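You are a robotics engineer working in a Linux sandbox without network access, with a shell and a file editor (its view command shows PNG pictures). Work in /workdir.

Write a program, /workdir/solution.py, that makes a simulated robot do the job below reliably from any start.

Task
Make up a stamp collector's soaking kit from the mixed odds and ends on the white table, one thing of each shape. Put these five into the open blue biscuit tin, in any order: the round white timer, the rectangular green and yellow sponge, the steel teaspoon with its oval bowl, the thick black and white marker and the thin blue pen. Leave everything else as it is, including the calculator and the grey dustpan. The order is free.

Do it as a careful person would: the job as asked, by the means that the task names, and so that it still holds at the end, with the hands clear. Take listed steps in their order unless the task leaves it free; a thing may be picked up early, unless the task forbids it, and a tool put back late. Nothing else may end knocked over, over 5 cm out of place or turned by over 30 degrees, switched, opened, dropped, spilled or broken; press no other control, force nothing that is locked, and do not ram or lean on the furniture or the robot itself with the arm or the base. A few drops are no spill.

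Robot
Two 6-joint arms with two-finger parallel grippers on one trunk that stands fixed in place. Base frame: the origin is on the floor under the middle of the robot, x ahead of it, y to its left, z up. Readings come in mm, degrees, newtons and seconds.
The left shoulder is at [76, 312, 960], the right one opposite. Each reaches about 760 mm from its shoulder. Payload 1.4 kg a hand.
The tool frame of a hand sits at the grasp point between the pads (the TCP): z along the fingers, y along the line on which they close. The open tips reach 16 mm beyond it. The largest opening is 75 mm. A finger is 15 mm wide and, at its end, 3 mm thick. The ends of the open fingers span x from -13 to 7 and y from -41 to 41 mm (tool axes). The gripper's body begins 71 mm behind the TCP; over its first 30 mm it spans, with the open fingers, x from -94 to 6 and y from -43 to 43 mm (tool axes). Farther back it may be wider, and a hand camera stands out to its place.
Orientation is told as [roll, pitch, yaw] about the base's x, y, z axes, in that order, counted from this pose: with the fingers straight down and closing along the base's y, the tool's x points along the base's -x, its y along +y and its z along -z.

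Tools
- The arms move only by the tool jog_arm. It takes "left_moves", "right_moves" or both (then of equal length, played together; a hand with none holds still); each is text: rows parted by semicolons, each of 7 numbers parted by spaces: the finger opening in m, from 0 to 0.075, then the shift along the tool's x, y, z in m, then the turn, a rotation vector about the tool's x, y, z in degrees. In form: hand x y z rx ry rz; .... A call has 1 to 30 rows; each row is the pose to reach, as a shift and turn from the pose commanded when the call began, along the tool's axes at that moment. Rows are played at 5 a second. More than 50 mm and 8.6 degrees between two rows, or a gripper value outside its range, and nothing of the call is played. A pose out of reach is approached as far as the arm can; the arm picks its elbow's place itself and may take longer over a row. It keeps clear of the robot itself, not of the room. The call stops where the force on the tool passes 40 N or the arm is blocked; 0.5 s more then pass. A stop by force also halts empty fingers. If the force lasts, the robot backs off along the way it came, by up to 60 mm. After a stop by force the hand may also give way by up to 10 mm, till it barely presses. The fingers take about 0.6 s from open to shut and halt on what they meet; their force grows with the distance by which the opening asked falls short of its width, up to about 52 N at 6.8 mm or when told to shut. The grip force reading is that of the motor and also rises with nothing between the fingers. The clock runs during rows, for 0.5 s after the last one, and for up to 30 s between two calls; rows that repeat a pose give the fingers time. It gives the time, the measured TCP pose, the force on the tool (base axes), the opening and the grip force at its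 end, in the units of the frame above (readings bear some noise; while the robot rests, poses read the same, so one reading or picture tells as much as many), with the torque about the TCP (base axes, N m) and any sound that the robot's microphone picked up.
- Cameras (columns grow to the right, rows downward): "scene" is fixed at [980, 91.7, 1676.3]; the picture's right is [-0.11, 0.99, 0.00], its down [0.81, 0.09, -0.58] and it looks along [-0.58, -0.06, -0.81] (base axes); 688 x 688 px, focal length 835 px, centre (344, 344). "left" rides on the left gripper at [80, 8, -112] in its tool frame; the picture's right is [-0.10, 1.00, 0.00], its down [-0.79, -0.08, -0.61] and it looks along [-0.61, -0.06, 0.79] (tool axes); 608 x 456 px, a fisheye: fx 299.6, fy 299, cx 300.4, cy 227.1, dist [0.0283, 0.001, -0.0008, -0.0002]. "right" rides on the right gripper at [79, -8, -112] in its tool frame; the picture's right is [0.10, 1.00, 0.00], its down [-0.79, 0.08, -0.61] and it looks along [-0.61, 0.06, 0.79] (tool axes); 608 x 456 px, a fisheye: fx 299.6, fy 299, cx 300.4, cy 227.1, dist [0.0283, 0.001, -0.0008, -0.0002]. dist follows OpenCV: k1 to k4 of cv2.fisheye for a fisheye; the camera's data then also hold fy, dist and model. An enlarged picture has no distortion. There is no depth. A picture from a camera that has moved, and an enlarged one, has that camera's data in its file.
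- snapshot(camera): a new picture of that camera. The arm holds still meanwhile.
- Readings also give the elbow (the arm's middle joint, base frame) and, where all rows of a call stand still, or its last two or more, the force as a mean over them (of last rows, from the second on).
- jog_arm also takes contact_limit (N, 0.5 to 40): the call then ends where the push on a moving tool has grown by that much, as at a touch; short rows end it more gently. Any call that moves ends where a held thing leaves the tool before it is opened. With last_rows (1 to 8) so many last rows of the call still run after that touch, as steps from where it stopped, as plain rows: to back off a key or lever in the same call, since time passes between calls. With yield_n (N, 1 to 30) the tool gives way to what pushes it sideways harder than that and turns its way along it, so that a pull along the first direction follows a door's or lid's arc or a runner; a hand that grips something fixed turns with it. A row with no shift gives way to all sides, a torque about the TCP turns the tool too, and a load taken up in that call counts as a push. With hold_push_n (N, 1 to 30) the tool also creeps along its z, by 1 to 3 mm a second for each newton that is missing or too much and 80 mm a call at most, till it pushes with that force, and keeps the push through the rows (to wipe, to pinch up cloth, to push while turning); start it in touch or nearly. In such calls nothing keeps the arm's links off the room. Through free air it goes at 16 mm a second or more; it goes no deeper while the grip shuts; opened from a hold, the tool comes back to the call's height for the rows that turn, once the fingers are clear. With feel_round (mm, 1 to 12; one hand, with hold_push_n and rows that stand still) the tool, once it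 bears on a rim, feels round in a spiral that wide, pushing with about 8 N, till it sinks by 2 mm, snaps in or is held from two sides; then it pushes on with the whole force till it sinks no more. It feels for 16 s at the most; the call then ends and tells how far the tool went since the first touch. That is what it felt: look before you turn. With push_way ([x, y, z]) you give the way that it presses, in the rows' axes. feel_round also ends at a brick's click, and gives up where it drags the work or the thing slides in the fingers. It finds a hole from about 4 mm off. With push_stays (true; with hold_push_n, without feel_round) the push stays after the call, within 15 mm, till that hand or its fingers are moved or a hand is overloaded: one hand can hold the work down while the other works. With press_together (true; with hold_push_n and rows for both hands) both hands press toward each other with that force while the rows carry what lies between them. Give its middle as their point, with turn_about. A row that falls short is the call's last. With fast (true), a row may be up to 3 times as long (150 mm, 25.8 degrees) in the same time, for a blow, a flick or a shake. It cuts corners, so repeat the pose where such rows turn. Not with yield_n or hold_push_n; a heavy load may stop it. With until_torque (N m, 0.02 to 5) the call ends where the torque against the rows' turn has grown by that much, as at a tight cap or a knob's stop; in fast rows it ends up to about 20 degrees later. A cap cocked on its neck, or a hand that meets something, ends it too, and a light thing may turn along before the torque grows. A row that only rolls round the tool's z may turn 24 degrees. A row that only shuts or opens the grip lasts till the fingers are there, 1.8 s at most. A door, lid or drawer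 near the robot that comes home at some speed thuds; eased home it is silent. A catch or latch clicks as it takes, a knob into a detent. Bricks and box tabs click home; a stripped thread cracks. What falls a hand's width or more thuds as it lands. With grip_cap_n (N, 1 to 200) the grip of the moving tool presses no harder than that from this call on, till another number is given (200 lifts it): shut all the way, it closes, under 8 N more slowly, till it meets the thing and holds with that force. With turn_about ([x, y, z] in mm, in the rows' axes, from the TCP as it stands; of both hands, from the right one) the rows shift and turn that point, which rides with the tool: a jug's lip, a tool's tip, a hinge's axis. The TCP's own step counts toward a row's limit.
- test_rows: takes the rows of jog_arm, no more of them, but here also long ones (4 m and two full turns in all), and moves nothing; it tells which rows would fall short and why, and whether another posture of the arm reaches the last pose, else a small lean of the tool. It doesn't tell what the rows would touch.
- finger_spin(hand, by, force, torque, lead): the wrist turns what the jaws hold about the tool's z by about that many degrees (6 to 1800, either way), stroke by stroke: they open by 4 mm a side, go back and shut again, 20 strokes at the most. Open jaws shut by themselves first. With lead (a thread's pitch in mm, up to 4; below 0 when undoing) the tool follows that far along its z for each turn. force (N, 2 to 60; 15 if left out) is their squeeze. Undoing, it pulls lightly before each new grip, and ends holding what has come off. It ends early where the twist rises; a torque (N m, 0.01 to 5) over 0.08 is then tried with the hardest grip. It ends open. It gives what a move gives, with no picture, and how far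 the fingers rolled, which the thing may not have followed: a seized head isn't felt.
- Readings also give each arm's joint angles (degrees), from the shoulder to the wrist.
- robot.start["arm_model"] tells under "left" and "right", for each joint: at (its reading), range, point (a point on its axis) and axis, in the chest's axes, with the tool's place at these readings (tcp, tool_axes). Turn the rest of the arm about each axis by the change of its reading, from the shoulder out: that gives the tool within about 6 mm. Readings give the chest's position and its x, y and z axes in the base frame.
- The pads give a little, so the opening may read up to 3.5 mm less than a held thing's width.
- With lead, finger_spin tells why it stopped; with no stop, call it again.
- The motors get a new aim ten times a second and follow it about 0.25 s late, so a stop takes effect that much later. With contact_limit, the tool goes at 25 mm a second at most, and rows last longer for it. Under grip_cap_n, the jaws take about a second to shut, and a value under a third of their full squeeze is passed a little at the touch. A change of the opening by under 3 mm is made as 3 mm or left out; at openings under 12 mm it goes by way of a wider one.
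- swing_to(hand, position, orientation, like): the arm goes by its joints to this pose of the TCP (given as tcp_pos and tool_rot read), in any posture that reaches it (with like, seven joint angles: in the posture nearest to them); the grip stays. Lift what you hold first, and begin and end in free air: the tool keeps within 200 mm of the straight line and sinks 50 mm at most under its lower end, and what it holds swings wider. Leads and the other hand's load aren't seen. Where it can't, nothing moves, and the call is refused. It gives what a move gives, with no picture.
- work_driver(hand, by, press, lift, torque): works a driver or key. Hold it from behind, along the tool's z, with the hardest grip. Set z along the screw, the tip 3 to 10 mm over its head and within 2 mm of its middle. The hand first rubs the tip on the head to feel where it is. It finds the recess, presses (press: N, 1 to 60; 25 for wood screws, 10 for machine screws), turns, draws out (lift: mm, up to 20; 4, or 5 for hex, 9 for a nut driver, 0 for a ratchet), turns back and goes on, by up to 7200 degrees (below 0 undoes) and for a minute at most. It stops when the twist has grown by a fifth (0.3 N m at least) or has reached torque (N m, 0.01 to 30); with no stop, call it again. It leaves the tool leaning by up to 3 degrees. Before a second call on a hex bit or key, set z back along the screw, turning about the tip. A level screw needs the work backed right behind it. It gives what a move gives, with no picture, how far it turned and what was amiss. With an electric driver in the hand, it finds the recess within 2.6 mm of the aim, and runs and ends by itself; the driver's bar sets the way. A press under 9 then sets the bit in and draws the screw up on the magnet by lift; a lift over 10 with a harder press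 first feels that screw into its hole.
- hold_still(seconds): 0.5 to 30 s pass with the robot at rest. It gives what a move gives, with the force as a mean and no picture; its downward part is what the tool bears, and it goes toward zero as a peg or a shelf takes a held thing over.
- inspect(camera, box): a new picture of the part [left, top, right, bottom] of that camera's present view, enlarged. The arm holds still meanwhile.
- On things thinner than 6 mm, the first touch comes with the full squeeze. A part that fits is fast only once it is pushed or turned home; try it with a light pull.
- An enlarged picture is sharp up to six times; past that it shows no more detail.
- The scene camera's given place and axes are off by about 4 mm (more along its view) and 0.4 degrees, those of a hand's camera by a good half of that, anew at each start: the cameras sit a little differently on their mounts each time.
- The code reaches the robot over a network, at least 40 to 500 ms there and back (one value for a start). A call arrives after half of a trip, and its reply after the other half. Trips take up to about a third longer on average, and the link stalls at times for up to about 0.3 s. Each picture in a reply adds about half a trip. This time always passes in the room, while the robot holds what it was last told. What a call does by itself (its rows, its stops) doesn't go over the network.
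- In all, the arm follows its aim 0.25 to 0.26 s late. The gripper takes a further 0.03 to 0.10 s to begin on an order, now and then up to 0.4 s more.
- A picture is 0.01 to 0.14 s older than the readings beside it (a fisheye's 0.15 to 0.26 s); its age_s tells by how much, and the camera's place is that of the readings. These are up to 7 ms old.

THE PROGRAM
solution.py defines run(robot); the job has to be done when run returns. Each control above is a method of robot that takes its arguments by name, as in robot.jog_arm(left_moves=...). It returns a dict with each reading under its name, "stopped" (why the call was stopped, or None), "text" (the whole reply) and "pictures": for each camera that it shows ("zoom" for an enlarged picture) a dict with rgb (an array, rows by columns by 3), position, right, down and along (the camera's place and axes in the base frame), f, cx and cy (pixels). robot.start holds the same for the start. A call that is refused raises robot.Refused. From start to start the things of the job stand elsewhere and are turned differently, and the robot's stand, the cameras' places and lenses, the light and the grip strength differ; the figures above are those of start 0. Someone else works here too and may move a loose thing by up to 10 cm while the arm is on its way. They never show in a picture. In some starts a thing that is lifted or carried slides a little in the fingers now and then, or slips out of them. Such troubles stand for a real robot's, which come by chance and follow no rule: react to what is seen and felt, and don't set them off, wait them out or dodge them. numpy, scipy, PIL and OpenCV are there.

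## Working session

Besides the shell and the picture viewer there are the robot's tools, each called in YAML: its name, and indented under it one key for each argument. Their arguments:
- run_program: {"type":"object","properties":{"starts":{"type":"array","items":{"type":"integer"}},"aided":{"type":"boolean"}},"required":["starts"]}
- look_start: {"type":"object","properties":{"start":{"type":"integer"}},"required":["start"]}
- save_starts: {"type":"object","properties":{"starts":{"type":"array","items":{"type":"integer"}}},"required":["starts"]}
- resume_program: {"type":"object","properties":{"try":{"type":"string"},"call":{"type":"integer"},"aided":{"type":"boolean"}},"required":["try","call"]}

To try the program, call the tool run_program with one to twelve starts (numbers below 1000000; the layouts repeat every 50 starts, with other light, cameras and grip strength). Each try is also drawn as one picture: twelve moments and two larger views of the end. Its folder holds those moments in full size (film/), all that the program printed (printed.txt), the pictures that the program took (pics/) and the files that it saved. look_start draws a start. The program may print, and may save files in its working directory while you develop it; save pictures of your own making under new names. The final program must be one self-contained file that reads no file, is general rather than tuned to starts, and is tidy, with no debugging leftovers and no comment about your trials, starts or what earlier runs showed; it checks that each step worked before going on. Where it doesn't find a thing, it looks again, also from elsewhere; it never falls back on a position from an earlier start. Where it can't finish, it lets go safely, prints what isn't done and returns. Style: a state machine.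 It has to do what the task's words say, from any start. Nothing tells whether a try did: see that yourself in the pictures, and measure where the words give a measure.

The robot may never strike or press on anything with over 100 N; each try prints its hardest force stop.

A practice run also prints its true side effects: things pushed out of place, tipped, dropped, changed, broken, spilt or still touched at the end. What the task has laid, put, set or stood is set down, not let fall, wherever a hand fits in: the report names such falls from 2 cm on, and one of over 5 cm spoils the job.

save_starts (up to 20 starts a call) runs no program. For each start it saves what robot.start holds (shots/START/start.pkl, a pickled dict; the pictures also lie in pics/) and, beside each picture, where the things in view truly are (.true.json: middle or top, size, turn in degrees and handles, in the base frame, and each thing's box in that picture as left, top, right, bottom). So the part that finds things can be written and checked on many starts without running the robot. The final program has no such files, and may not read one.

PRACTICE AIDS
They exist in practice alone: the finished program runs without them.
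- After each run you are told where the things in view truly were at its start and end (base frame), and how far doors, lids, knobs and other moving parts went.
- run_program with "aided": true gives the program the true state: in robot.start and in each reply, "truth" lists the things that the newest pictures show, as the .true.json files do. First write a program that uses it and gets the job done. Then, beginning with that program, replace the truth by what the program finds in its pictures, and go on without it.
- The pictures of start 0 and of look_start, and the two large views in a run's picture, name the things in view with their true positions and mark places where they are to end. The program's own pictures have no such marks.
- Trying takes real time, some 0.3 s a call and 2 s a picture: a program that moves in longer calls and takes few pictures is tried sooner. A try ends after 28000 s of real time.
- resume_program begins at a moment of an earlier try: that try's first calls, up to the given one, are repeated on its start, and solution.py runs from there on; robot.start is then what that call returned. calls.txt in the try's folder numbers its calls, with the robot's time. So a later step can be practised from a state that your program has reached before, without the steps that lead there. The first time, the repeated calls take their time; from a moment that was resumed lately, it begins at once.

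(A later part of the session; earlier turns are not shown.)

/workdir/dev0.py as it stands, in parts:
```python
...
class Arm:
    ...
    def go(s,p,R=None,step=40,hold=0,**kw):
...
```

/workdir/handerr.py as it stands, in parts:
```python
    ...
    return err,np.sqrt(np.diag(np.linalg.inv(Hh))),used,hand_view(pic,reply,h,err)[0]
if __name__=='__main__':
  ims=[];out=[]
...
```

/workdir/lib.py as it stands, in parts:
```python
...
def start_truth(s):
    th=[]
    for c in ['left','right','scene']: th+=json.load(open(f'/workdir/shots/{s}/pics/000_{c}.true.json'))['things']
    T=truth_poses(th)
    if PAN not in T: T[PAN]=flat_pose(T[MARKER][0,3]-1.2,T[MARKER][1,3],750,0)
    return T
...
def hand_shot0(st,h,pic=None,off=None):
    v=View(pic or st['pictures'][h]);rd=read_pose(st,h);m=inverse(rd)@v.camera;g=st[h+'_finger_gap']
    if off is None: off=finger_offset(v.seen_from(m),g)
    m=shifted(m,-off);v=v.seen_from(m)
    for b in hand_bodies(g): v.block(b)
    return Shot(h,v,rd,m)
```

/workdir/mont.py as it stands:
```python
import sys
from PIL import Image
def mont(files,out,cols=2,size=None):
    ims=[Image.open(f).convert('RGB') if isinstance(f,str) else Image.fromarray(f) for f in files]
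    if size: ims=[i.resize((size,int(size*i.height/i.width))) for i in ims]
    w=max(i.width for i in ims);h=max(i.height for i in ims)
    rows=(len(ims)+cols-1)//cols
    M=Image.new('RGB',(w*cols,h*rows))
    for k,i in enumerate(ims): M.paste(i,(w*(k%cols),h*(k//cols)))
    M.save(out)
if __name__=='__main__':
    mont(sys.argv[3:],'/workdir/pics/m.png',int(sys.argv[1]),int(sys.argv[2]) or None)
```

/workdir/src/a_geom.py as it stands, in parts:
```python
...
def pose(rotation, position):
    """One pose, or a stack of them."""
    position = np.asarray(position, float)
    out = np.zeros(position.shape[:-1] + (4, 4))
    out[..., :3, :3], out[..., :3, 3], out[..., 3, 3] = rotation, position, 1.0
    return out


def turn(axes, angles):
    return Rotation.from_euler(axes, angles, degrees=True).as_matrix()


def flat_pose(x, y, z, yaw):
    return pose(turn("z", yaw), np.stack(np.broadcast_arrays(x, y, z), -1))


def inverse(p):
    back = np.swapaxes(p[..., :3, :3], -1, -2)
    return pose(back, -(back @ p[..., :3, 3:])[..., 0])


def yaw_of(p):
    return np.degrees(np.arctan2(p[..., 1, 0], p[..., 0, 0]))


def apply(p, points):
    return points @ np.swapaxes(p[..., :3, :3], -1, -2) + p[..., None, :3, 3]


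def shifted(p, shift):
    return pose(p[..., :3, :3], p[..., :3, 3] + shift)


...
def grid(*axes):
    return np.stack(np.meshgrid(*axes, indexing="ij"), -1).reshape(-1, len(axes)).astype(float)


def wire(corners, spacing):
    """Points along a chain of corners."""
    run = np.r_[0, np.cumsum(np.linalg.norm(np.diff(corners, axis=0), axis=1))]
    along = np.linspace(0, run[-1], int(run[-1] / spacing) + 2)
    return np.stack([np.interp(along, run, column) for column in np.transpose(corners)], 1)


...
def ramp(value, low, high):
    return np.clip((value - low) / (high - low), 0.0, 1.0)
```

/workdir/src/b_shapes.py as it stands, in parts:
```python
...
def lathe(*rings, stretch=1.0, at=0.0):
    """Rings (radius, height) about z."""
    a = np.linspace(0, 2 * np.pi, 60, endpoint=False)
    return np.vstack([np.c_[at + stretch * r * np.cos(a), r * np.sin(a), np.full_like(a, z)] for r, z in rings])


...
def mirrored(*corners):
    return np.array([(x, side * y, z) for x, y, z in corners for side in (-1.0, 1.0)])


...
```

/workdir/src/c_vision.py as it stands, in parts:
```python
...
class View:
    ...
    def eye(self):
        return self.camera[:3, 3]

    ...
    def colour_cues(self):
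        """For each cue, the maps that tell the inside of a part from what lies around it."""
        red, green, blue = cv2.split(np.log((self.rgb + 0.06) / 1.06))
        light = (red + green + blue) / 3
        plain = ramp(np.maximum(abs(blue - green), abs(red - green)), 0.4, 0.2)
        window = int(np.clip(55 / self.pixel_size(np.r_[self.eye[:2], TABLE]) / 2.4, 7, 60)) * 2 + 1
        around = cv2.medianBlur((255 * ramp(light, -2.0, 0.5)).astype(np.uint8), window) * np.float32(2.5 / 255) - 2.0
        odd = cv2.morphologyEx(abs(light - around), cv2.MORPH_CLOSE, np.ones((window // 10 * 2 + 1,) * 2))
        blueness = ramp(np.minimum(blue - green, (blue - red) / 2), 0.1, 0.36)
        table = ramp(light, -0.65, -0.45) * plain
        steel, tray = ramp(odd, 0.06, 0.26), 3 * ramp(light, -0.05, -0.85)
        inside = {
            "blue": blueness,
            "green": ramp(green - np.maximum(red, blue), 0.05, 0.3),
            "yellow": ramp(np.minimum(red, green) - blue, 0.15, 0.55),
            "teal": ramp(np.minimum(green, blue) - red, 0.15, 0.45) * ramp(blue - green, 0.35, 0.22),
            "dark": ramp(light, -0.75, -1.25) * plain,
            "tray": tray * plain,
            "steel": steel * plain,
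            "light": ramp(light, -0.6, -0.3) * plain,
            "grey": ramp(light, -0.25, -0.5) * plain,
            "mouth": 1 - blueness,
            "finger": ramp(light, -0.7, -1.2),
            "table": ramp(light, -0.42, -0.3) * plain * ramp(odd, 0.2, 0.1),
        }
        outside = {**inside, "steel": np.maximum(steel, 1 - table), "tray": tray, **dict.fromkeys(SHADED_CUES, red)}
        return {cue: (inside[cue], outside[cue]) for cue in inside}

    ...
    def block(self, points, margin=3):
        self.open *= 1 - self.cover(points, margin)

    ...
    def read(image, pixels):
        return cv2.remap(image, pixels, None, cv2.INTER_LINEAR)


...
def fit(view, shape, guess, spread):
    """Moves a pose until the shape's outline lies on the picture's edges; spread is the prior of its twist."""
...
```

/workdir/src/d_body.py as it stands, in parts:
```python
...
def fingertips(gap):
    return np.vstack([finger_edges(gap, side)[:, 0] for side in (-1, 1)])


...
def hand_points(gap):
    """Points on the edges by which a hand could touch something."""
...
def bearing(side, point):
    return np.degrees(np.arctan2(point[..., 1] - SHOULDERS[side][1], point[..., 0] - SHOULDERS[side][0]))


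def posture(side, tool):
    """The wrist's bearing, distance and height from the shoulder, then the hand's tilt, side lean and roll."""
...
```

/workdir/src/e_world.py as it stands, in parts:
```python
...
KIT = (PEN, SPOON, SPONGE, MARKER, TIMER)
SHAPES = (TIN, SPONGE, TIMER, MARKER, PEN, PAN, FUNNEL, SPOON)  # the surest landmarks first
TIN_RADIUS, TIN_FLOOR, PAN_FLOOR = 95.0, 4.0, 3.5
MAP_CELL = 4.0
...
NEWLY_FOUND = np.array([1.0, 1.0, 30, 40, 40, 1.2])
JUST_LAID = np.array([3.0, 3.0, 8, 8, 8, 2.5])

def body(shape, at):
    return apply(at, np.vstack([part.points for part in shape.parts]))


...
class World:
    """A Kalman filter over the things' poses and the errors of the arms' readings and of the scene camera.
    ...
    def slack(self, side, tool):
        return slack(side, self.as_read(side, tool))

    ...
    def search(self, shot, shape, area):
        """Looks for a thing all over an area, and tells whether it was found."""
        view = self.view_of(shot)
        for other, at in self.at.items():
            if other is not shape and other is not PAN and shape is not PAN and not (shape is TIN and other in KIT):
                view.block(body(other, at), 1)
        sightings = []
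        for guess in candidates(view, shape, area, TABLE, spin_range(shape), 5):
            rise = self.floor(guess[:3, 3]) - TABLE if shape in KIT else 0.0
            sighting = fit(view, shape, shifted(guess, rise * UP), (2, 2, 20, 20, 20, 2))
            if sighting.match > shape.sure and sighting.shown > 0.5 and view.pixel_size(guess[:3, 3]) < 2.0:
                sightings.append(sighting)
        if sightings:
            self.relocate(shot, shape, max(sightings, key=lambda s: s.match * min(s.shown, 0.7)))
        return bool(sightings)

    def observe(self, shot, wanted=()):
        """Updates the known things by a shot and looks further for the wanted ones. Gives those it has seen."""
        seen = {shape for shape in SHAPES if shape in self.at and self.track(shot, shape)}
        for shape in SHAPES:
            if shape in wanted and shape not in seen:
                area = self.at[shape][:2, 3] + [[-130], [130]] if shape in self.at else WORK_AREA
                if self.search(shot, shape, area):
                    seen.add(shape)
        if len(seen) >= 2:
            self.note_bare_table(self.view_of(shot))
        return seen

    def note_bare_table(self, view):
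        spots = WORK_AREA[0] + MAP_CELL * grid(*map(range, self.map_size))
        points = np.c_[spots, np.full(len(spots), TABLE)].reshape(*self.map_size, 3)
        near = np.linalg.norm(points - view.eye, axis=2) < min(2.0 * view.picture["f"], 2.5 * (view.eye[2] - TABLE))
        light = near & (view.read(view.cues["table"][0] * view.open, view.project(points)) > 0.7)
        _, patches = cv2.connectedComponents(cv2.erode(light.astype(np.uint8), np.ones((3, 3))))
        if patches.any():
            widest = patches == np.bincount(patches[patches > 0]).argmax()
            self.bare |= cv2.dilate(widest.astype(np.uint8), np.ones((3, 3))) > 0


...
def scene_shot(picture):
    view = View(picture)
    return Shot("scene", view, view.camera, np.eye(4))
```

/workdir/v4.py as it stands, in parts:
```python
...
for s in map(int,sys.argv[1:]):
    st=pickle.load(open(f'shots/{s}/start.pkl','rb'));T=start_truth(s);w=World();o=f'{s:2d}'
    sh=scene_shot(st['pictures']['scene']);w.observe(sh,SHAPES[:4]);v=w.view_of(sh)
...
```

```bash
cd /workdir && python3 - <<'EOF'
p='src/c_vision.py';s=open(p).read()
s=s.replace("3 * ramp(light, -0.05, -0.85)","2 * ramp(light, -0.1, -0.7)").replace('"tray": tray * plain,','"tray": tray * plain * ramp(light, -2.4, -2.0),');open(p,'w').write(s)
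p='src/e_world.py';s=open(p).read()
s=s.replace('''            if other is not shape and other is not PAN and shape is not PAN and not (shape is TIN and other in KIT):
                view.block(body(other, at), 1)
''','''            if other is not shape and (other is not PAN or shape is SPOON) and not (shape is TIN and other in KIT):
                for part in other.parts:
                    view.block(apply(at, part.points), 1)
''')
s=s.replace('''            sighting = fit(view, shape, shifted(guess, rise * UP), (2, 2, 20, 20, 20, 2))
''','''            sighting = fit(view, shape, shifted(guess, rise * UP), SEARCH_SPREAD)
            sighting = fit(view, shape, sighting.pose, SEARCH_SPREAD)
''').replace("JUST_LAID =","SEARCH_SPREAD = np.array([1.5, 1.5, 20, 20, 20, 1.5])\nJUST_LAID =")
open(p,'w').write(s)
EOF
cat > src/f_plan.py <<'EOF'
# ---------------------------------------------------------------- planning grips and places

# width, opening: of the thing where it is gripped, and of the fingers around it. force: the squeeze in N.
# offsets: grip points along its length. height: of the grip point. tips: how high the fingertips stay.
# bank: how far the hand may lean along its closing line. spot: its place in the tin, outward and leftward.
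Handling = namedtuple("Handling", "width opening force offsets height tips bank spot")
HANDLING = {
    PEN: Handling(10, 34, 28, (-12, 0, 12), 5, 0, 16, (0, -53)),
    SPOON: Handling(5, 34, 30, (-2,), 8, 0, 12, (0, -46)),
    SPONGE: Handling(62, 75, 14, (-20, 0, 20), 16, 4, 20, (-36, -4)),
    MARKER: Handling(17, 38, 28, (-15, 0, 15), 8.5, 0, 32, (0, 52)),
    TIMER: Handling(62, 75, 28, (0,), 15, 6, 4, (48, 0)),
}
PITCHES = (4, 10, 16, 22, 28, 34, 40, 46)
GOOD_ENOUGH = 9.0

# tool: the hand's pose. held: the thing's pose in tool axes once it is gripped.
Grip = namedtuple("Grip", "cost side tool held")
# at: the thing's pose when it is let go. fall: how far it is then above where it comes to rest.
Place = namedtuple("Place", "cost tool at fall")


def solid_pieces(shape):
    """Convex pieces of a thing that a hand or a carried thing could meet."""
    if shape is TIN:
        ring = lathe((TIN_RADIUS + 1, 85))
        return [np.array(pair) for pair in zip(ring, np.roll(ring, 1, axis=0))]
    if shape is PAN:
        wall = wire(np.array([(-153, 121, 3), (10, 121, 45), (61, 121, 45)]), 20.0)
        walls = [wall[i:i + 2] * (1, side, 1) for side in (-1, 1) for i in range(len(wall) - 1)]
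        return walls + [mirrored((49, 121, 46), (62, 121, 46)), PAN.parts[1].points]
    if shape is FUNNEL:
        return [lathe((66, 145))]
    if shape is PEN:
        return [rod(5, (-71, 2), (-58, 5), (71, 5))]
    return [part.points for part in shape.parts]


def underside(shape):
    """Points all over the bottom of a thing."""
    length, width, _ = shape.size
    if not shape.period:
        return lathe((width / 2, 0), (width / 3, 0), (width / 6, 0))[::3]
    if shape is SPOON:
        return np.vstack([grid(np.linspace(-70, 20, 12), (-3, 3), (0,)), lathe((14, 2), stretch=1.62, at=46)[::4]])
    return grid(np.linspace(-length / 2, length / 2, 14), np.linspace(-width / 2, width / 2, 2 + width // 12), (0,))


class Relief:
    """The height of everything known around a point."""

    def __init__(self, world, centre, without=(), reach=280.0, cell=1.0):
        self.corner, self.cell = np.asarray(centre[:2]) - reach, cell
        self.grown = {0: np.zeros((int(2 * reach / cell),) * 2, np.float32)}
        pieces = [apply(at, piece) for shape, at in world.at.items() if shape not in without for piece in solid_pieces(shape)]
        for piece in sorted(pieces, key=lambda piece: piece[:, 2].max()):
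            cv2.fillConvexPoly(self.grown[0], cv2.convexHull(self.cells(piece)[:, ::-1].copy()), piece[:, 2].max())

    def cells(self, points):
        return np.round((points[..., :2] - self.corner) / self.cell).astype(np.int32)

    def heights(self, points, margin):
        """The height of the highest thing within a margin of each point."""
        if margin not in self.grown:
            width = 2 * round(margin / self.cell) + 1
            self.grown[margin] = cv2.dilate(self.grown[0], cv2.getStructuringElement(cv2.MORPH_ELLIPSE, (width, width)))
        cells = np.clip(self.cells(points), 0, len(self.grown[0]) - 1)
        return self.grown[margin][cells[..., 0], cells[..., 1]]

    def lift(self, points, margin):
        """How far each cloud of points has to rise to pass over everything with a margin."""
        return (self.heights(points, margin) - points[..., 2]).max(-1)


def reach_cost(slack_left):
    return np.where(slack_left < 0, np.inf, 4 * ramp(slack_left, 26, 0) ** 2)


def held_pose(shape, flip, pitch, offset):
    """Where a thing lies in a hand that grips it at a pitch, facing along it or (flipped) against it."""
    handling = HANDLING[shape]
    rotation = turn("ZY", np.stack(np.broadcast_arrays(flip, -np.asarray(pitch)), -1)) @ FINGERS_DOWN
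    position = np.multiply.outer(offset, (1.0, 0, 0)) - rotation @ PAD
    position[..., 2] = handling.tips - (rotation @ fingertips(0).T)[..., 2, :].min(-1)
    return inverse(pose(rotation, position))


def grips(world, side, shape):
    """The ways in which a hand can grip a thing, the best first."""
    handling, at = HANDLING[shape], world.at[shape]
    banks = np.arange(-handling.bank, handling.bank + 1, 4)
    spins = (yaw_of(at),) if shape.period else bearing(side, at[:3, 3]) + np.arange(-80, 100, 10)
    spin, flip, pitch, offset, bank = grid(spins, (0, 180), PITCHES, handling.offsets, banks).T
    held = held_pose(shape, flip, pitch, offset)
    axis = shifted(np.eye(4), handling.height * UP)
    base = np.maximum(world.floor(at[:3, 3]), at[2, 3] - 3)
    leaning = flat_pose(*at[:2, 3], base, spin) @ axis @ pose(turn("x", bank), np.zeros((len(bank), 3))) @ inverse(axis)
    tool = leaning @ inverse(held)
    rise = base + handling.tips - apply(tool, fingertips(handling.width))[..., 2].min(-1)
    tool = shifted(tool, leaning[:, :3, 2] * (rise / leaning[:, 2, 2])[:, None])

    cost = reach_cost(world.slack(side, tool)) + 3 * (bank / max(handling.bank, 12)) ** 2 + abs(offset) / 30
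    cost += ((pitch - 16) / 30) ** 2 + (posture(side, tool)[:, 5] / 110) ** 2
    usable = np.flatnonzero(np.isfinite(cost))
    relief, points = Relief(world, at[:3, 3], without=(shape,)), apply(tool[usable], hand_points(handling.opening))
    for margin, price in ((1, np.inf), (4, 4.0), (7, 1.5), (12, 0.7)):
        cost[usable] += np.where(relief.lift(points, margin) > 1 - margin / 2, price, 0.0)
    return [Grip(cost[i], side, tool[i], held[i]) for i in np.argsort(cost) if np.isfinite(cost[i])]


def best_place(world, side, shape, held, poses, cost, relief):
    """Picks among poses of a held thing on a floor, given with what each costs so far, and lifts it clear."""
    below = apply(poses, underside(shape))
    floor = poses[0, 2, 3]
    support = np.maximum(relief.heights(below, 0), floor)
    rest = (support - below[..., 2]).max(-1)
    lift = np.maximum(rest, relief.lift(below, 4))
    uneven = (support < support.max(-1, keepdims=True) - 4).mean(-1)
    cost = cost + rest / 25 + uneven * (30 if shape is TIMER else 2) + 1.2 * (relief.lift(below, 9) > lift + 20)
    tool = shifted(poses, lift[:, None] * UP) @ inverse(held)
    settled = np.median(support, axis=-1) - floor
    cost += reach_cost(world.slack(side, tool))
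    chosen = np.argsort(cost + (lift - settled) / 8)[:1500]
    poses, tool, cost, lift, settled = (values[chosen] for values in (poses, tool, cost, lift, settled))

    points = apply(tool, hand_points(min(HANDLING[shape].width + 12, FULL_OPENING)))
    extra = np.maximum(np.maximum(relief.lift(points, 5), floor - 2 - points[..., 2].min(-1)), 0)
    fall = lift + extra - settled
    cost += fall / 8 + np.maximum(fall - 14, 0) / 3 + 1.5 * (relief.lift(points, 10) > extra + 10)
    i = np.argmin(np.where(fall < 42, cost, np.inf))
    return Place(cost[i] if fall[i] < 42 else np.inf, shifted(tool[i], extra[i] * UP),
                 shifted(poses[i], (lift[i] + extra[i]) * UP), fall[i])


def facing(held):
    """The turn about z from a held thing's length to the way that the hand points."""
    return yaw_of(inverse(held) @ pose(FINGERS_DOWN, np.zeros(3)))


def place_in_tin(world, side, shape, held, relief):
    centre = world.at[TIN][:3, 3]
    tin = flat_pose(*centre[:2], TABLE + TIN_FLOOR, bearing(side, centre))
    steps = np.arange(-66, 67, 4)
    x, y, swing = grid(steps, steps, (-40, -24, -12, 0, 12, 24, 40)).T
    poses = flat_pose(x, y, 0.0, swing - facing(held))
    inside = np.linalg.norm(apply(poses, underside(shape))[..., :2], axis=-1).max(-1) < TIN_RADIUS - 4
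    spot = HANDLING[shape].spot
    cost = np.hypot(x - spot[0], 2 * (y - spot[1])) / 25 + abs(swing) / (12 if shape.period else 60)
    return best_place(world, side, shape, held, tin @ poses[inside], cost[inside], relief)


def place_for_relay(world, side, shape, held, relief):
    """A place on the bare table from which the right hand can take a thing on to the tin."""
    centre = world.at[TIN][:3, 3]
    x, y, heading = grid(np.arange(320, 600, 12), np.arange(-320, 120, 14), np.arange(-180, 180, 12)).T
    poses = flat_pose(x, y, TABLE, heading)
    bare = cv2.distanceTransform(np.pad(world.bare[1:-1, 1:-1], 1).astype(np.uint8), cv2.DIST_L2, 3) * MAP_CELL
    cells = np.round((apply(poses, underside(shape)[::3])[..., :2] - WORK_AREA[0]) / MAP_CELL).astype(int)
    room = bare[np.clip(cells[..., 0], 0, len(bare) - 1), np.clip(cells[..., 1], 0, bare.shape[1] - 1)].min(-1)
    poses, room = poses[room > 10], room[room > 10]
    if not len(poses):
        return Place(np.inf, None, None, 0.0)
    pitch = np.clip((np.linalg.norm(centre[:2] - SHOULDERS["right"][:2]) - 440) / 4.5, 16, 42)
    onward = []
    for flip in (0, 180):
        tool = poses @ inverse(held_pose(shape, flip, pitch, 0.0))
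        crowded = relief.lift(apply(tool, hand_points(FULL_OPENING)[::4]), 14) > 0
        onward.append(reach_cost(world.slack("right", tool) - 10) + (posture("right", tool)[:, 5] / 70) ** 2 + 6 * crowded)
    cost = np.min(onward, axis=0) + 5 * ramp(room, 50, 10) ** 2 + (posture(side, poses @ inverse(held))[:, 5] / 110) ** 2
    return best_place(world, side, shape, held, poses, cost, relief)


def plan_place(world, side, shape, held, to_tin):
    relief = Relief(world, world.at[TIN][:3, 3], without=(shape,), reach=280.0 if to_tin else 460.0, cell=1.0 if to_tin else 2.0)
    return (place_in_tin if to_tin else place_for_relay)(world, side, shape, held, relief)


def plan_move(world, shape, sides, relay_allowed):
    """The grip to use next, and whether it takes the thing to the tin or only to a relay place."""
    options = {side: grips(world, side, shape) for side in sides}
    best, best_cost, tried = None, np.inf, set()
    for grip in options.get("right", ()):
        kind = tuple(np.round(grip.held[[0, 0, 2], [2, 3, 3]], 2)) if shape.period else abs(round(grip.held[0, 2], 2))
        if kind not in tried and grip.cost < best_cost:
            tried.add(kind)
            cost = grip.cost + plan_place(world, "right", shape, grip.held, True).cost
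            if cost < best_cost:
                best, best_cost = (grip, True), cost
    if relay_allowed and (best is None or best[0].cost > 4 or best_cost > 2 * GOOD_ENOUGH):
        for grip in sorted((grip for side in sides for grip in options[side][:4]), key=lambda grip: grip.cost):
            if (best is None or grip.cost + 2 < best[0].cost) and plan_place(world, grip.side, shape, grip.held, False).cost < GOOD_ENOUGH:
                return grip, False
    return best
EOF
cat > test_plan.py <<'EOF'
from lib import *
import os
def world0(s):
    f=f'/tmp/w{s}.pkl'
    if not os.path.exists(f):
        st=pickle.load(open(f'shots/{s}/start.pkl','rb'));w=World()
        for sh in (scene_shot(st['pictures']['scene']),hand_shot0(st,'right'),hand_shot0(st,'left')): w.observe(sh,[x for x in SHAPES[:-1] if x not in w.at])
        pickle.dump(({k.name:v for k,v in w.at.items()},w.error,w.bare),open(f,'wb'))
    at,err,bare=pickle.load(open(f,'rb'));w=World();w.at={x:at[x.name] for x in SHAPES if x.name in at};w.error=err;w.bare=bare
    T=start_truth(s);w.at[SPOON]=T[SPOON]
    for x in (PEN,SPOON):
        m=np.zeros(bare.shape,'u1');cv2.fillConvexPoly(m,cv2.convexHull(((body(x,w.at[x])[:,1::-1]-WORK_AREA[0][::-1])/4).astype('i')),1)
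        w.bare|=(cv2.dilate(m,np.ones((9,9)))>0)&(cv2.morphologyEx(bare.astype('u1'),cv2.MORPH_CLOSE,np.ones((15,15)))>0)
    return w
if __name__=='__main__':
  for s in map(int,sys.argv[1:]):
    w=world0(s);t0=time.time();c=w.at[TIN][:3,3];tin=flat_pose(*c[:2],754,bearing('right',c))
    o=f'{s:2d} r{np.hypot(c[0]-60,c[1]+300):.0f}'
    im=np.dstack([cv2.resize(w.bare.astype('u1')*90,None,fx=2,fy=2)]*3)
    def dr(x,col):
        for part in x.parts: cv2.polylines(im,[cv2.convexHull(((apply(w.at[x],part.points)[:,1::-1]-WORK_AREA[0][::-1])/2).astype('i'))],True,col)
    for x in w.at: dr(x,(160,160,160))
    for x,col in zip(KIT,[(255,80,0),(255,255,255),(0,255,0),(0,0,255),(0,255,255)]):
        o+=' | '+x.name[:3]
        for k in range(2):
            m=plan_move(w,x,('left','right'),k==0)
            if m is None: o+=' FAIL';break
            g,tt=m;p=plan_place(w,g.side,x,g.held,tt);ps=posture(g.side,g.tool)
            pitch=np.degrees(np.arcsin(abs(g.held[0,2])));bank=np.degrees(np.arcsin(g.tool[2,1]))
            o+=f' {g.side[0].upper()}{g.cost:.1f} p{pitch:.0f}b{abs(bank):.0f} >{p.cost:.1f}'
            w.at[x]=shifted(p.at,-p.fall*UP);dr(x,col)
            if tt: q=apply(inverse(tin),w.at[x][None,:3,3])[0];o+=' f%.0f(%.0f,%.0f,%.0f)'%(p.fall,*q);break
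    print(o,'%.0fs'%(time.time()-t0),flush=True);cv2.putText(im,str(s),(2,12),0,.4,(0,255,0));cv2.imwrite(f'/tmp/plan{s:02d}.png',im[:,40:-40])
EOF
(python3 test_plan.py $(seq 0 14) > /tmp/a.txt 2>&1 & python3 test_plan.py $(seq 15 29) > /tmp/b.txt 2>&1; wait); cat /tmp/a.txt /tmp/b.txt
```

```text
Traceback (most recent call last):
  File "/workdir/test_plan.py", line 26, in <module>
    m=plan_move(w,x,('left','right'),k==0)
  File "/workdir/src/f_plan.py", line 180, in plan_move
    options = {side: grips(world, side, shape) for side in sides}
                     ~~~~~^^^^^^^^^^^^^^^^^^^^
  File "/workdir/src/f_plan.py", line 97, in grips
    leaning = flat_pose(*at[:2, 3], base, spin) @ axis @ pose(turn("x", bank), np.zeros((len(bank), 3))) @ inverse(axis)
              ~~~~~~~~~^^^^^^^^^^^^^^^^^^^^^^^^
  File "/workdir/src/a_geom.py", line 38, in flat_pose
    return pose(turn("z", yaw), np.stack(np.broadcast_arrays(x, y, z), -1))
  File "/workdir/src/a_geom.py", line 29, in pose
    out[..., :3, :3], out[..., :3, 3], out[..., 3, 3] = rotation, position, 1.0
    ~~~^^^^^^^^^^^^^
ValueError: could not broadcast input array from shape (432,3,3) into shape (3,3)
Traceback (most recent call last):
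  File "/workdir/test_plan.py", line 26, in <module>
    m=plan_move(w,x,('left','right'),k==0)
  File "/workdir/src/f_plan.py", line 180, in plan_move
    options = {side: grips(world, side, shape) for side in sides}
                     ~~~~~^^^^^^^^^^^^^^^^^^^^
  File "/workdir/src/f_plan.py", line 97, in grips
    leaning = flat_pose(*at[:2, 3], base, spin) @ axis @ pose(turn("x", bank), np.zeros((len(bank), 3))) @ inverse(axis)
              ~~~~~~~~~^^^^^^^^^^^^^^^^^^^^^^^^
  File "/workdir/src/a_geom.py", line 38, in flat_pose
    return pose(turn("z", yaw), np.stack(np.broadcast_arrays(x, y, z), -1))
  File "/workdir/src/a_geom.py", line 29, in pose
    out[..., :3, :3], out[..., :3, 3], out[..., 3, 3] = rotation, position, 1.0
    ~~~^^^^^^^^^^^^^
ValueError: could not broadcast input array from shape (432,3,3) into shape (3,3)
```

```bash
cd /workdir && python3 - <<'EOF'
p='src/a_geom.py';s=open(p).read()
s=s.replace('''    position = np.asarray(position, float)
    out = np.zeros(position.shape[:-1] + (4, 4))
''','''    out = np.zeros(np.broadcast_shapes(np.shape(rotation)[:-2], np.shape(position)[:-1]) + (4, 4))
''');open(p,'w').write(s)
p='src/f_plan.py';s=open(p).read()
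s=s.replace('np.zeros((len(bank), 3))','np.zeros(3)');open(p,'w').write(s)
EOF
(python3 test_plan.py $(seq 0 14) > /tmp/a.txt 2>&1 & python3 test_plan.py $(seq 15 29) > /tmp/b.txt 2>&1; wait); cat /tmp/a.txt /tmp/b.txt
```

```text
 0 r587 | pen R0.3 p28b0 >1.5 f0(2,-34,0) | tea R0.5 p28b0 >2.0 f0(2,-34,10) | spo R1.8 p40b8 >4.5 f12(18,22,0) | mar L0.8 p10b8 >0.7 R0.3 p28b0 >2.7 f0(-2,42,30) | tim L0.0 p16b0 >0.4 R0.4 p34b0 >11.0 f16(30,2,30) 8s
 1 r590 | pen R0.2 p28b0 >1.7 f0(2,-34,0) | tea R0.6 p28b0 >2.0 f0(-2,-34,10) | spo L0.7 p28b4 >4.3 R0.3 p28b0 >4.1 f13(-2,22,0) | mar L2.6 p16b24 >1.4 R0.3 p28b0 >2.9 f0(-2,42,31) | tim L0.0 p22b0 >1.7 R0.4 p34b0 >11.8 f16(6,2,31) 8s
 2 r559 | pen R0.1 p22b0 >1.2 f0(-2,-38,0) | tea R0.4 p22b0 >1.7 f0(-2,-38,10) | spo R3.7 p28b20 >2.4 f0(6,18,0) | mar L1.5 p4b16 >0.5 R0.0 p22b0 >3.1 f0(-2,38,30) | tim L0.0 p16b0 >0.4 R0.2 p28b0 >11.9 f17(14,-2,30) 6s
 3 r559 | pen R0.2 p22b0 >1.4 f0(-2,-38,0) | tea R0.4 p22b0 >1.8 f0(-2,-38,10) | spo R2.5 p34b16 >3.3 f4(18,18,0) | mar L1.5 p22b12 >0.4 R0.2 p28b0 >3.1 f0(-2,38,30) | tim L0.0 p16b0 >0.4 R0.4 p34b0 >11.7 f17(30,-2,30) 8s
 4 r531 | pen R0.3 p16b0 >1.2 f0(-2,-38,0) | tea R0.4 p16b0 >1.7 f0(2,-38,10) | spo R1.4 p22b12 >2.2 f0(-2,18,0) | mar R3.9 p40b28 >3.0 f0(-2,38,30) | tim R1.8 p46b0 >12.0 f16(14,-2,30) 4s
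 5 r647 | pen R1.0 p40b0 >3.7 f5(-10,-18,0) | tea R0.7 p40b0 >3.5 f0(-10,-18,10) | spo R3.2 p40b16 >8.5 f22(-22,2,0) | mar FAIL | tim L0.0 p22b0 >7.0 R1.0 p46b0 >3.4 f0(-6,2,30) 6s
 6 r567 | pen R0.8 p28b0 >1.5 f0(2,-34,0) | tea R0.6 p28b0 >2.0 f0(-2,-34,10) | spo R3.7 p28b16 >3.8 f13(-18,22,0) | mar L1.4 p4b16 >0.5 R0.3 p28b0 >2.7 f0(-2,42,30) | tim L0.0 p16b0 >0.4 R0.2 p28b0 >12.1 f16(-2,2,30) 8s
 7 r612 | pen R0.6 p40b0 >2.3 f3(6,-30,0) | tea R0.7 p40b0 >2.3 f0(6,-30,10) | spo R5.8 p40b20 >6.3 f18(-18,18,0) | mar FAIL | tim FAIL 4s
 8 r566 | pen R0.4 p22b0 >1.4 f0(-2,-38,0) | tea R1.7 p28b4 >1.7 f0(2,-38,10) | spo L1.2 p28b8 >0.9 R0.2 p28b0 >2.5 f0(10,18,0) | mar L3.4 p16b28 >0.6 R0.2 p28b0 >3.1 f0(2,38,30) | tim L0.1 p22b0 >0.3 R0.2 p28b0 >11.5 f16(14,-2,30) 9s
 9 r638 | pen R0.9 p40b0 >2.3 f0(6,-26,0) | tea R3.2 p40b8 >2.7 f0(6,-26,10) | spo L1.5 p22b12 >0.3 R1.4 p40b0 >4.9 f18(-22,14,0) | mar L3.6 p16b28 >0.6 R0.7 p40b0 >3.4 f0(-6,34,30) | tim L0.2 p28b0 >0.3 R0.6 p40b0 >13.0 f16(-10,-6,30) 11s
10 r578 | pen R0.0 p22b0 >1.6 f0(-2,-38,0) | tea R0.5 p28b0 >1.7 f0(-2,-38,10) | spo R2.3 p22b16 >2.2 f0(-6,18,0) | mar L2.1 p16b20 >0.5 R0.2 p28b0 >3.1 f0(2,38,30) | tim L0.0 p16b0 >0.4 R0.2 p28b0 >12.1 f16(10,-2,30) 8s
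11 r472 | pen R0.0 p16b0 >0.9 f0(2,-42,0) | tea R0.2 p16b0 >1.3 f0(-2,-42,10) | spo R0.6 p28b4 >2.0 f0(-2,14,0) | mar R2.5 p46b16 >3.4 f0(6,34,30) | tim R1.1 p46b0 >11.9 f16(6,-6,30) 5s
12 r500 | pen R0.3 p16b0 >1.2 f0(-2,-38,0) | tea R0.6 p16b0 >1.7 f0(-2,-38,10) | spo R2.9 p22b16 >2.7 f0(14,18,0) | mar L1.4 p22b12 >1.0 R0.1 p16b0 >3.1 f0(2,38,30) | tim L0.0 p16b0 >4.1 R0.0 p22b0 >11.0 f16(26,-2,30) 7s
13 r623 | pen R0.8 p40b0 >2.3 f0(6,-26,0) | tea R0.7 p40b0 >2.6 f0(2,-26,10) | spo R3.0 p46b12 >7.3 f20(2,22,0) | mar L2.3 p10b20 >0.6 R0.7 p40b0 >2.7 f0(-2,42,30) | tim L0.0 p16b0 >0.4 R1.0 p46b0 >12.3 f16(18,2,30) 8s
14 r616 | pen R0.4 p34b0 >1.9 f0(2,-30,0) | tea R1.2 p34b0 >2.4 f0(-2,-30,10) | spo L1.0 p28b8 >2.6 R0.6 p34b0 >5.0 f11(2,18,0) | mar L3.2 p16b28 >1.3 R0.6 p34b0 >3.2 f0(-6,38,30) | tim L0.0 p22b0 >0.9 R0.6 p40b0 >11.3 f10(10,-6,30) 9s
15 r541 | pen R0.1 p22b0 >1.2 f0(-2,-38,0) | tea R0.3 p22b0 >1.7 f0(-2,-38,10) | spo R1.1 p28b8 >2.5 f0(10,18,0) | mar R3.8 p46b24 >3.1 f0(2,38,30) | tim R2.4 p46b0 >11.5 f16(14,-2,30) 6s
16 r540 | pen R0.6 p28b4 >1.5 f0(2,-34,0) | tea R0.5 p16b0 >2.0 f0(2,-34,10) | spo R0.7 p22b8 >2.8 f0(10,22,0) | mar L1.3 p4b16 >0.5 R0.1 p16b0 >2.7 f0(-2,42,30) | tim R1.0 p46b0 >11.2 f16(22,2,30) 7s
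17 r581 | pen R0.9 p28b0 >1.5 f0(2,-34,0) | tea R0.3 p28b0 >2.0 f0(2,-34,10) | spo R3.9 p28b20 >3.9 f12(-6,22,0) | mar L1.4 p4b16 >0.5 R0.2 p28b0 >2.7 f0(-2,42,30) | tim L0.0 p16b0 >0.4 R0.4 p34b0 >12.3 f16(6,2,30) 7s
18 r505 | pen R0.4 p16b0 >1.2 f0(2,-38,0) | tea R0.6 p16b0 >1.7 f0(2,-38,10) | spo R0.2 p16b0 >2.0 f0(-10,18,0) | mar R1.3 p28b8 >3.1 f0(-2,38,30) | tim R0.4 p34b0 >12.1 f16(-2,-2,30) 6s
19 r606 | pen R1.1 p34b0 >1.5 f0(6,-34,0) | tea R0.4 p34b0 >2.0 f0(6,-34,10) | spo L1.6 p28b12 >0.9 R0.5 p34b0 >4.4 f13(10,22,0) | mar L3.9 p16b32 >0.6 R0.5 p34b0 >2.7 f0(-2,42,31) | tim L0.2 p28b0 >0.4 R0.6 p40b0 >11.7 f16(22,2,31) 10s
20 r684 | pen R1.4 p46b0 >7.2 f12(-6,-2,0) | tea R1.9 p46b0 >7.1 f2(-14,-2,10) | spo L1.7 p28b12 >0.3 R1.1 p46b0 >11.8 f23(-14,-2,0) | mar L4.0 p16b32 >0.8 R1.6 p46b0 >5.5 f0(-10,18,30) | tim L0.2 p28b0 >0.3 R1.0 p46b0 >15.4 f17(-26,-22,30) 10s
21 r517 | pen R0.2 p16b0 >1.2 f0(-2,-38,0) | tea R0.4 p16b0 >1.7 f0(-2,-38,10) | spo R0.7 p16b8 >2.0 f0(-10,18,0) | mar R2.5 p34b20 >3.1 f0(2,38,30) | tim R0.8 p40b0 >12.1 f16(-2,-2,30) 5s
22 r549 | pen R0.3 p22b0 >1.2 f0(-2,-38,0) | tea R0.7 p22b0 >1.7 f0(-2,-38,10) | spo R3.4 p22b20 >2.1 f0(-6,18,0) | mar L1.8 p4b20 >1.1 R0.4 p28b0 >3.1 f0(2,38,30) | tim L0.0 p16b0 >2.2 R0.2 p28b0 >12.5 f16(2,-2,30) 7s
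23 r593 | pen R0.4 p34b0 >1.8 f0(2,-30,0) | tea R1.2 p34b0 >2.3 f0(2,-30,10) | spo L1.0 p28b8 >3.4 R1.5 p40b0 >4.4 f10(-6,18,0) | mar L3.7 p22b24 >1.4 R0.5 p34b0 >3.2 f0(2,38,30) | tim L0.0 p22b0 >2.1 R0.4 p34b0 >12.2 f11(-14,-6,30) 10s
24 r559 | pen R0.1 p22b0 >1.2 f0(-2,-38,0) | tea R0.1 p22b0 >1.7 f0(-2,-38,10) | spo R1.6 p22b12 >2.2 f0(-2,18,0) | mar L1.3 p4b16 >1.0 R0.1 p22b0 >3.0 f0(-2,38,30) | tim R2.6 p46b0 >11.5 f16(14,-2,30) 6s
25 r555 | pen R0.6 p22b0 >1.2 f0(-2,-38,0) | tea R0.4 p22b0 >1.7 f0(-2,-38,10) | spo L0.5 p22b0 >0.6 R0.2 p22b0 >2.2 f0(-2,18,0) | mar L1.9 p4b20 >0.5 R0.2 p28b0 >3.0 f0(-2,38,30) | tim L0.0 p16b0 >0.4 R0.2 p28b0 >12.3 f16(6,-2,30) 9s
26 r522 | pen R0.5 p16b0 >1.2 f0(2,-38,0) | tea R0.7 p16b0 >1.7 f0(2,-38,10) | spo R1.0 p22b8 >2.2 f0(-2,18,0) | mar R2.9 p40b24 >3.0 f0(-2,38,30) | tim R1.2 p46b0 >12.0 f16(14,-2,30) 5s
27 r584 | pen R0.4 p28b0 >1.7 f0(2,-34,0) | tea R0.7 p28b0 >2.1 f0(-6,-34,10) | spo R2.3 p28b16 >3.9 f12(-6,22,0) | mar L0.7 p10b8 >0.8 R0.6 p34b0 >2.7 f0(-2,42,30) | tim L0.0 p16b0 >0.6 R0.4 p34b0 >12.1 f16(-2,2,30) 8s
28 r538 | pen R0.4 p22b0 >1.2 f0(2,-38,0) | tea R0.2 p22b0 >1.7 f0(2,-38,10) | spo L0.4 p16b0 >1.5 R0.0 p16b0 >2.0 f0(-14,18,0) | mar L1.0 p4b12 >0.5 R0.1 p22b0 >3.1 f0(2,38,30) | tim L0.0 p16b0 >0.4 R0.0 p22b0 >12.6 f16(-2,-2,30) 10s
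29 r540 | pen R0.1 p16b0 >1.2 f0(-2,-38,0) | tea R0.7 p16b0 >1.7 f0(2,-38,10) | spo R2.2 p22b16 >2.1 f0(-6,18,0) | mar L1.8 p4b20 >0.5 R0.1 p16b0 >3.0 f0(-6,38,31) | tim L0.0 p16b0 >0.4 R0.0 p22b0 >12.5 f16(2,-2,31) 8s
```

```bash
cd /workdir && python3 - <<'EOF'
p='src/f_plan.py';s=open(p).read()
a=s.index('HANDLING = {');b=s.index('PITCHES')
s=s[:a]+'''HANDLING = {
    PEN: Handling(10, 34, 28, (-12, 0, 12), 5, 0, 16, (0, -54)),
    SPOON: Handling(5, 34, 30, (-2,), 8, 0, 12, (0, -48)),
    SPONGE: Handling(62, 75, 14, (-26, 0, 26), 16, 3, 12, (-32, 10)),
    MARKER: Handling(17, 38, 28, (-15, 0, 15), 8.5, 0, 32, (0, -46)),
    TIMER: Handling(62, 75, 28, (0,), 15, 6, 4, (50, 8)),
}
'''+s[b:]
s=s.replace("cost += fall / 8 + np.maximum(fall - 14, 0) / 3","cost += fall / 10 + np.maximum(fall - 12, 0) / 2")
s=s.replace("cost = np.hypot(x - spot[0], 2 * (y - spot[1])) / 25 + abs(swing) / (12 if shape.period else 60)","cost = np.hypot(x - spot[0], y - spot[1]) / (8 if shape.period else 30) + abs(swing) / (16 if shape.period else 60)")
s=s.replace("abs(offset) / 30","abs(offset) / 40")
s=s.replace('''    cost += reach_cost(world.slack(side, tool))
    chosen''','''    cost += reach_cost(np.minimum(world.slack(side, tool), world.slack(side, shifted(tool, (80 - lift[:, None]) * UP)) + 10))
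    chosen''')
open(p,'w').write(s)
p='src/e_world.py';s=open(p).read()
s=s.replace('''        if patches.any():
            widest = patches == np.bincount(patches[patches > 0]).argmax()
            self.bare |= cv2.dilate(widest.astype(np.uint8), np.ones((3, 3))) > 0
''','''        beside_tin = np.linalg.norm(points[..., :2] - self.at[TIN][:2, 3], axis=2) < TIN_RADIUS + 50
        table = np.isin(patches, patches[beside_tin & (patches > 0)])
        self.bare |= cv2.dilate(table.astype(np.uint8), np.ones((3, 3))) > 0
''').replace("if len(seen) >= 2:","if len(seen) >= 2 and TIN in self.at:")
open(p,'w').write(s)
EOF
rm /tmp/w*.pkl; (python3 test_plan.py $(seq 0 14) > /tmp/a.txt 2>&1 & python3 test_plan.py $(seq 15 29) > /tmp/b.txt 2>&1; wait); cat /tmp/a.txt /tmp/b.txt | sort -k2 | sed 's/ | pen R[0-9.]* / /; s/tea R[0-9.]* //' ; python3 mont.py 5 340 /tmp/plan*.png
```

```text
11 r472 p16b0 >1.5 f0(2,-42,0) | p16b0 >1.8 f0(2,-42,10) | spo R1.5 p34b4 >1.8 f0(-18,14,0) | mar R3.4 p34b24 >3.0 f6(-2,-42,15) | tim R1.1 p46b0 >3.0 f0(-2,14,30) 5s
12 r500 p16b0 >2.0 f0(-2,-38,0) | p16b0 >2.3 f0(-2,-38,10) | spo L0.3 p16b0 >5.2 R0.8 p16b0 >1.6 f0(-22,18,0) | mar L1.3 p22b12 >1.0 R0.1 p16b0 >4.1 f12(2,-38,10) | tim L0.0 p16b0 >4.1 R0.0 p16b0 >3.1 f0(-6,18,30) 10s
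18 r505 p16b0 >2.0 f0(2,-38,0) | p16b0 >2.3 f0(2,-38,10) | spo R0.8 p16b0 >1.2 f0(-26,18,0) | mar R1.3 p28b8 >3.5 f6(-2,-38,15) | tim R0.4 p34b0 >3.2 f0(-10,18,30) 6s
21 r517 p16b0 >2.0 f0(2,-38,0) | p16b0 >2.3 f0(-2,-38,10) | spo R1.3 p28b0 >2.0 f0(-18,18,0) | mar R2.5 p34b20 >3.7 f12(-2,-42,10) | tim R0.8 p40b0 >3.0 f0(-2,18,30) 4s
26 r522 p16b0 >2.0 f0(-2,-38,0) | p16b0 >2.3 f0(-2,-38,10) | spo R2.6 p28b8 >1.6 f0(-22,18,0) | mar R2.9 p40b24 >4.0 f11(2,-38,15) | tim R1.2 p46b0 >3.3 f1(-6,18,30) 4s
 4 r531 p22b0 >2.0 f0(-2,-38,0) | p22b0 >2.3 f0(2,-38,10) | spo R3.3 p34b8 >2.3 f7(-22,18,0) | mar R3.9 p28b32 >3.9 f12(2,-42,10) | tim R1.8 p46b0 >3.2 f1(-6,18,30) 4s
28 r538 p22b0 >2.0 f0(2,-38,0) | p22b0 >2.3 f0(2,-38,10) | spo L0.4 p16b0 >1.5 R0.7 p22b0 >1.6 f0(-22,18,0) | mar L1.0 p4b12 >0.5 R0.1 p22b0 >3.9 f12(2,-42,10) | tim L0.0 p16b0 >0.4 R0.0 p22b0 >3.1 f0(-6,18,30) 10s
29 r540 p22b0 >2.0 f0(2,-38,0) | p16b0 >2.4 f0(-2,-38,10) | spo L0.4 p22b0 >0.6 R0.7 p22b0 >1.2 f0(-26,18,0) | mar L1.8 p4b20 >0.5 R0.1 p22b0 >3.5 f6(2,-38,15) | tim L0.0 p16b0 >0.4 R0.0 p16b0 >3.2 f0(-10,18,31) 11s
16 r540 p16b8 >2.0 f0(-2,-38,0) | p16b0 >2.3 f0(-2,-38,10) | spo R2.3 p28b8 >2.0 f0(-18,18,0) | mar L1.2 p22b8 >0.5 R0.2 p22b0 >3.5 f6(2,-38,15) | tim R1.0 p46b0 >3.0 f0(-2,18,30) 7s
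15 r541 p22b0 >2.1 f0(-2,-38,0) | p28b0 >2.3 f0(-2,-38,10) | spo R1.9 p40b4 >3.9 f11(-26,18,0) | mar L1.6 p10b12 >2.6 R1.3 p34b4 >3.9 f12(2,-42,10) | tim R2.4 p46b0 >3.7 f2(-18,14,30) 7s
22 r549 p22b0 >2.2 f0(-2,-38,0) | p22b0 >2.4 f0(-2,-38,10) | spo L0.4 p22b0 >3.0 R0.2 p22b0 >2.7 f11(-26,14,0) | mar L1.7 p16b16 >1.2 R0.4 p28b0 >6.0 f15(2,-38,15) | tim L0.0 p16b0 >1.5 R0.1 p22b0 >3.2 f0(-10,10,30) 10s
25 r555 p22b0 >2.2 f0(-2,-38,0) | p28b0 >2.3 f0(-2,-38,10) | spo L0.5 p22b0 >0.6 R0.9 p28b0 >2.0 f0(-18,18,0) | mar L1.9 p4b20 >0.5 R0.2 p28b0 >3.8 f12(-2,-42,10) | tim L0.0 p16b0 >0.4 R0.2 p28b0 >3.0 f0(-2,18,30) 10s
24 r559 p22b0 >2.0 f0(-2,-38,0) | p22b0 >2.3 f0(-2,-38,10) | spo R3.6 p22b12 >2.4 f10(-22,14,0) | mar L1.3 p16b12 >1.0 R0.1 p22b0 >3.8 f12(-2,-42,10) | tim R2.6 p46b0 >3.1 f0(-6,14,30) 6s
 2 r559 p22b0 >2.0 f0(-2,-38,0) | p22b0 >2.3 f0(-2,-38,10) | spo L0.4 p16b0 >0.6 R0.8 p22b0 >1.3 f0(-26,18,0) | mar L1.5 p4b16 >0.5 R0.0 p22b0 >3.9 f10(2,-38,15) | tim L0.0 p16b0 >0.4 R0.0 p22b0 >3.2 f0(-10,18,30) 9s
 3 r559 p28b0 >2.0 f0(-2,-38,0) | p28b0 >2.3 f0(2,-38,10) | spo L0.4 p16b0 >0.4 R0.9 p28b0 >2.0 f0(-18,18,0) | mar L1.4 p22b12 >0.4 R0.2 p28b0 >3.9 f12(2,-42,10) | tim L0.0 p16b0 >0.4 R0.2 p28b0 >3.0 f0(-2,18,30) 10s
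 8 r566 p22b0 >2.0 f0(2,-38,0) | p28b4 >2.3 f0(2,-38,10) | spo L2.1 p28b8 >0.9 R0.8 p28b0 >2.0 f0(-18,18,0) | mar L3.3 p16b28 >0.6 R0.2 p28b0 >3.9 f12(2,-42,10) | tim L0.1 p22b0 >0.3 R0.2 p28b0 >3.0 f0(-2,18,30) 9s
 6 r567 p28b0 >2.2 f0(-2,-38,0) | p28b0 >2.3 f0(-2,-38,10) | spo L0.3 p16b0 >0.5 R0.9 p28b0 >2.1 f0(-18,18,0) | mar L1.3 p22b12 >0.5 R0.3 p28b0 >3.8 f12(-2,-42,10) | tim L0.0 p16b0 >0.4 R0.2 p28b0 >3.0 f0(-2,18,30) 10s
10 r578 p28b0 >2.0 f0(-2,-38,0) | p28b0 >2.3 f0(-2,-38,10) | spo L0.5 p28b0 >0.4 R0.9 p28b0 >1.6 f0(-22,18,0) | mar L2.0 p16b20 >0.5 R0.2 p28b0 >3.8 f12(-2,-42,10) | tim L0.0 p16b0 >0.4 R0.2 p28b0 >3.1 f0(-6,18,30) 11s
17 r581 p28b0 >2.5 f0(2,-34,0) | p28b0 >2.8 f0(-2,-34,10) | spo L0.4 p16b0 >0.5 R0.9 p28b0 >3.8 f3(-22,22,0) | mar L1.3 p22b12 >0.5 R0.2 p28b0 >4.2 f12(-2,-38,10) | tim L0.0 p16b0 >0.4 R0.2 p28b0 >3.1 f0(-6,22,30) 10s
27 r584 p28b0 >3.0 f0(2,-34,0) | p34b0 >2.8 f0(2,-34,10) | spo L0.4 p16b0 >1.5 R1.2 p34b0 >3.7 f12(-26,18,0) | mar L0.7 p10b8 >0.8 R0.4 p28b0 >4.6 f12(-2,-38,10) | tim L0.0 p16b0 >0.6 R0.2 p28b0 >3.2 f0(-10,18,30) 10s
 0 r587 p28b0 >2.5 f0(2,-34,0) | p28b0 >2.8 f0(2,-34,10) | spo L0.4 p16b0 >1.1 R1.0 p28b0 >3.8 f3(-22,22,0) | mar L0.8 p10b8 >0.7 R0.3 p28b0 >4.3 f12(2,-38,10) | tim L0.0 p16b0 >0.4 R0.2 p28b0 >3.1 f0(-6,22,30) 11s
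 1 r590 p28b0 >2.9 f0(2,-34,0) | p34b0 >2.7 f0(-2,-34,10) | spo L1.0 p28b4 >4.3 R1.3 p28b4 >4.2 f4(-30,18,0) | mar L2.5 p16b24 >1.4 R0.3 p28b0 >4.4 f12(-2,-38,10) | tim L0.0 p22b0 >2.1 R0.2 p28b0 >3.4 f0(-14,18,31) 8s
23 r593 p34b0 >3.0 f0(2,-30,0) | p34b0 >3.3 f0(2,-30,10) | spo L1.6 p28b4 >2.4 R1.1 p34b0 >5.6 f8(-14,22,0) | mar L3.5 p22b24 >1.4 R0.5 p34b0 >4.7 f12(2,-34,10) | tim L0.0 p22b0 >2.4 R0.4 p34b0 >2.9 f0(2,22,30) 10s
19 r606 p34b0 >2.6 f0(6,-34,0) | p34b0 >2.8 f0(-2,-34,10) | spo L2.9 p34b8 >0.9 R1.2 p34b0 >4.3 f12(-30,18,0) | mar L3.8 p16b32 >0.6 R1.1 p40b0 >5.8 f12(6,-38,10) | tim L0.2 p28b0 >0.4 R0.4 p34b0 >3.6 f0(-14,14,31) 9s
 7 r612 p40b0 >3.0 f3(2,-34,0) | p40b0 >3.8 f10(-2,-34,10) | spo L1.8 p34b4 >1.5 R1.1 p34b0 >5.3 f12(-26,18,0) | mar L3.1 p16b28 >1.4 R1.1 p40b0 >4.4 f12(-2,-38,10) | tim L0.0 p22b0 >1.2 R0.4 p34b0 >3.5 f0(-14,18,30) 7s
14 r616 p34b0 >3.1 f0(2,-30,0) | p34b0 >3.4 f0(-2,-30,10) | spo L1.9 p34b4 >1.7 R1.2 p34b0 >5.1 f12(-26,22,0) | mar L3.1 p16b28 >1.3 R0.9 p40b0 >7.1 f15(6,-30,15) | tim L0.0 p22b0 >1.1 R0.2 p28b0 >3.9 f0(-26,22,30) 9s
13 r623 p40b0 >3.5 f3(6,-30,0) | p40b0 >3.3 f0(2,-30,10) | spo L0.7 p22b4 >0.4 R1.4 p40b0 >7.6 f18(-22,18,0) | mar L2.3 p10b20 >0.6 R0.7 p40b0 >6.2 f10(-2,-30,20) | tim L0.0 p16b0 >0.5 R0.6 p40b0 >3.1 f0(-6,14,30) 10s
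 9 r638 p40b0 >3.6 f4(6,-30,0) | p40b8 >3.9 f0(10,-30,10) | spo L2.8 p28b8 >0.3 R0.4 p34b0 >7.0 f18(-18,10,0) | mar L3.4 p16b28 >0.6 R0.7 p40b0 >5.8 f10(-2,-30,20) | tim L0.2 p28b0 >0.3 R0.6 p40b0 >3.8 f6(-2,10,30) 10s
 5 r647 p46b0 >4.9 f12(6,-26,0) | p46b0 >4.1 f2(6,-26,10) | spo L1.7 p28b4 >3.7 R1.9 p46b0 >8.8 f22(-18,14,0) | mar FAIL | tim FAIL 7s
20 r684 p46b0 >9.3 f12(-6,-2,0) | p46b0 >9.5 f2(-14,-2,10) | spo L3.4 p34b8 >0.3 R1.0 p46b0 >16.0 f24(-14,-2,0) | mar L3.9 p16b32 >0.8 R1.5 p46b0 >6.3 f4(-10,-22,30) | tim L0.2 p28b0 >0.3 R1.0 p46b0 >15.7 f17(-22,18,30) 10s
```

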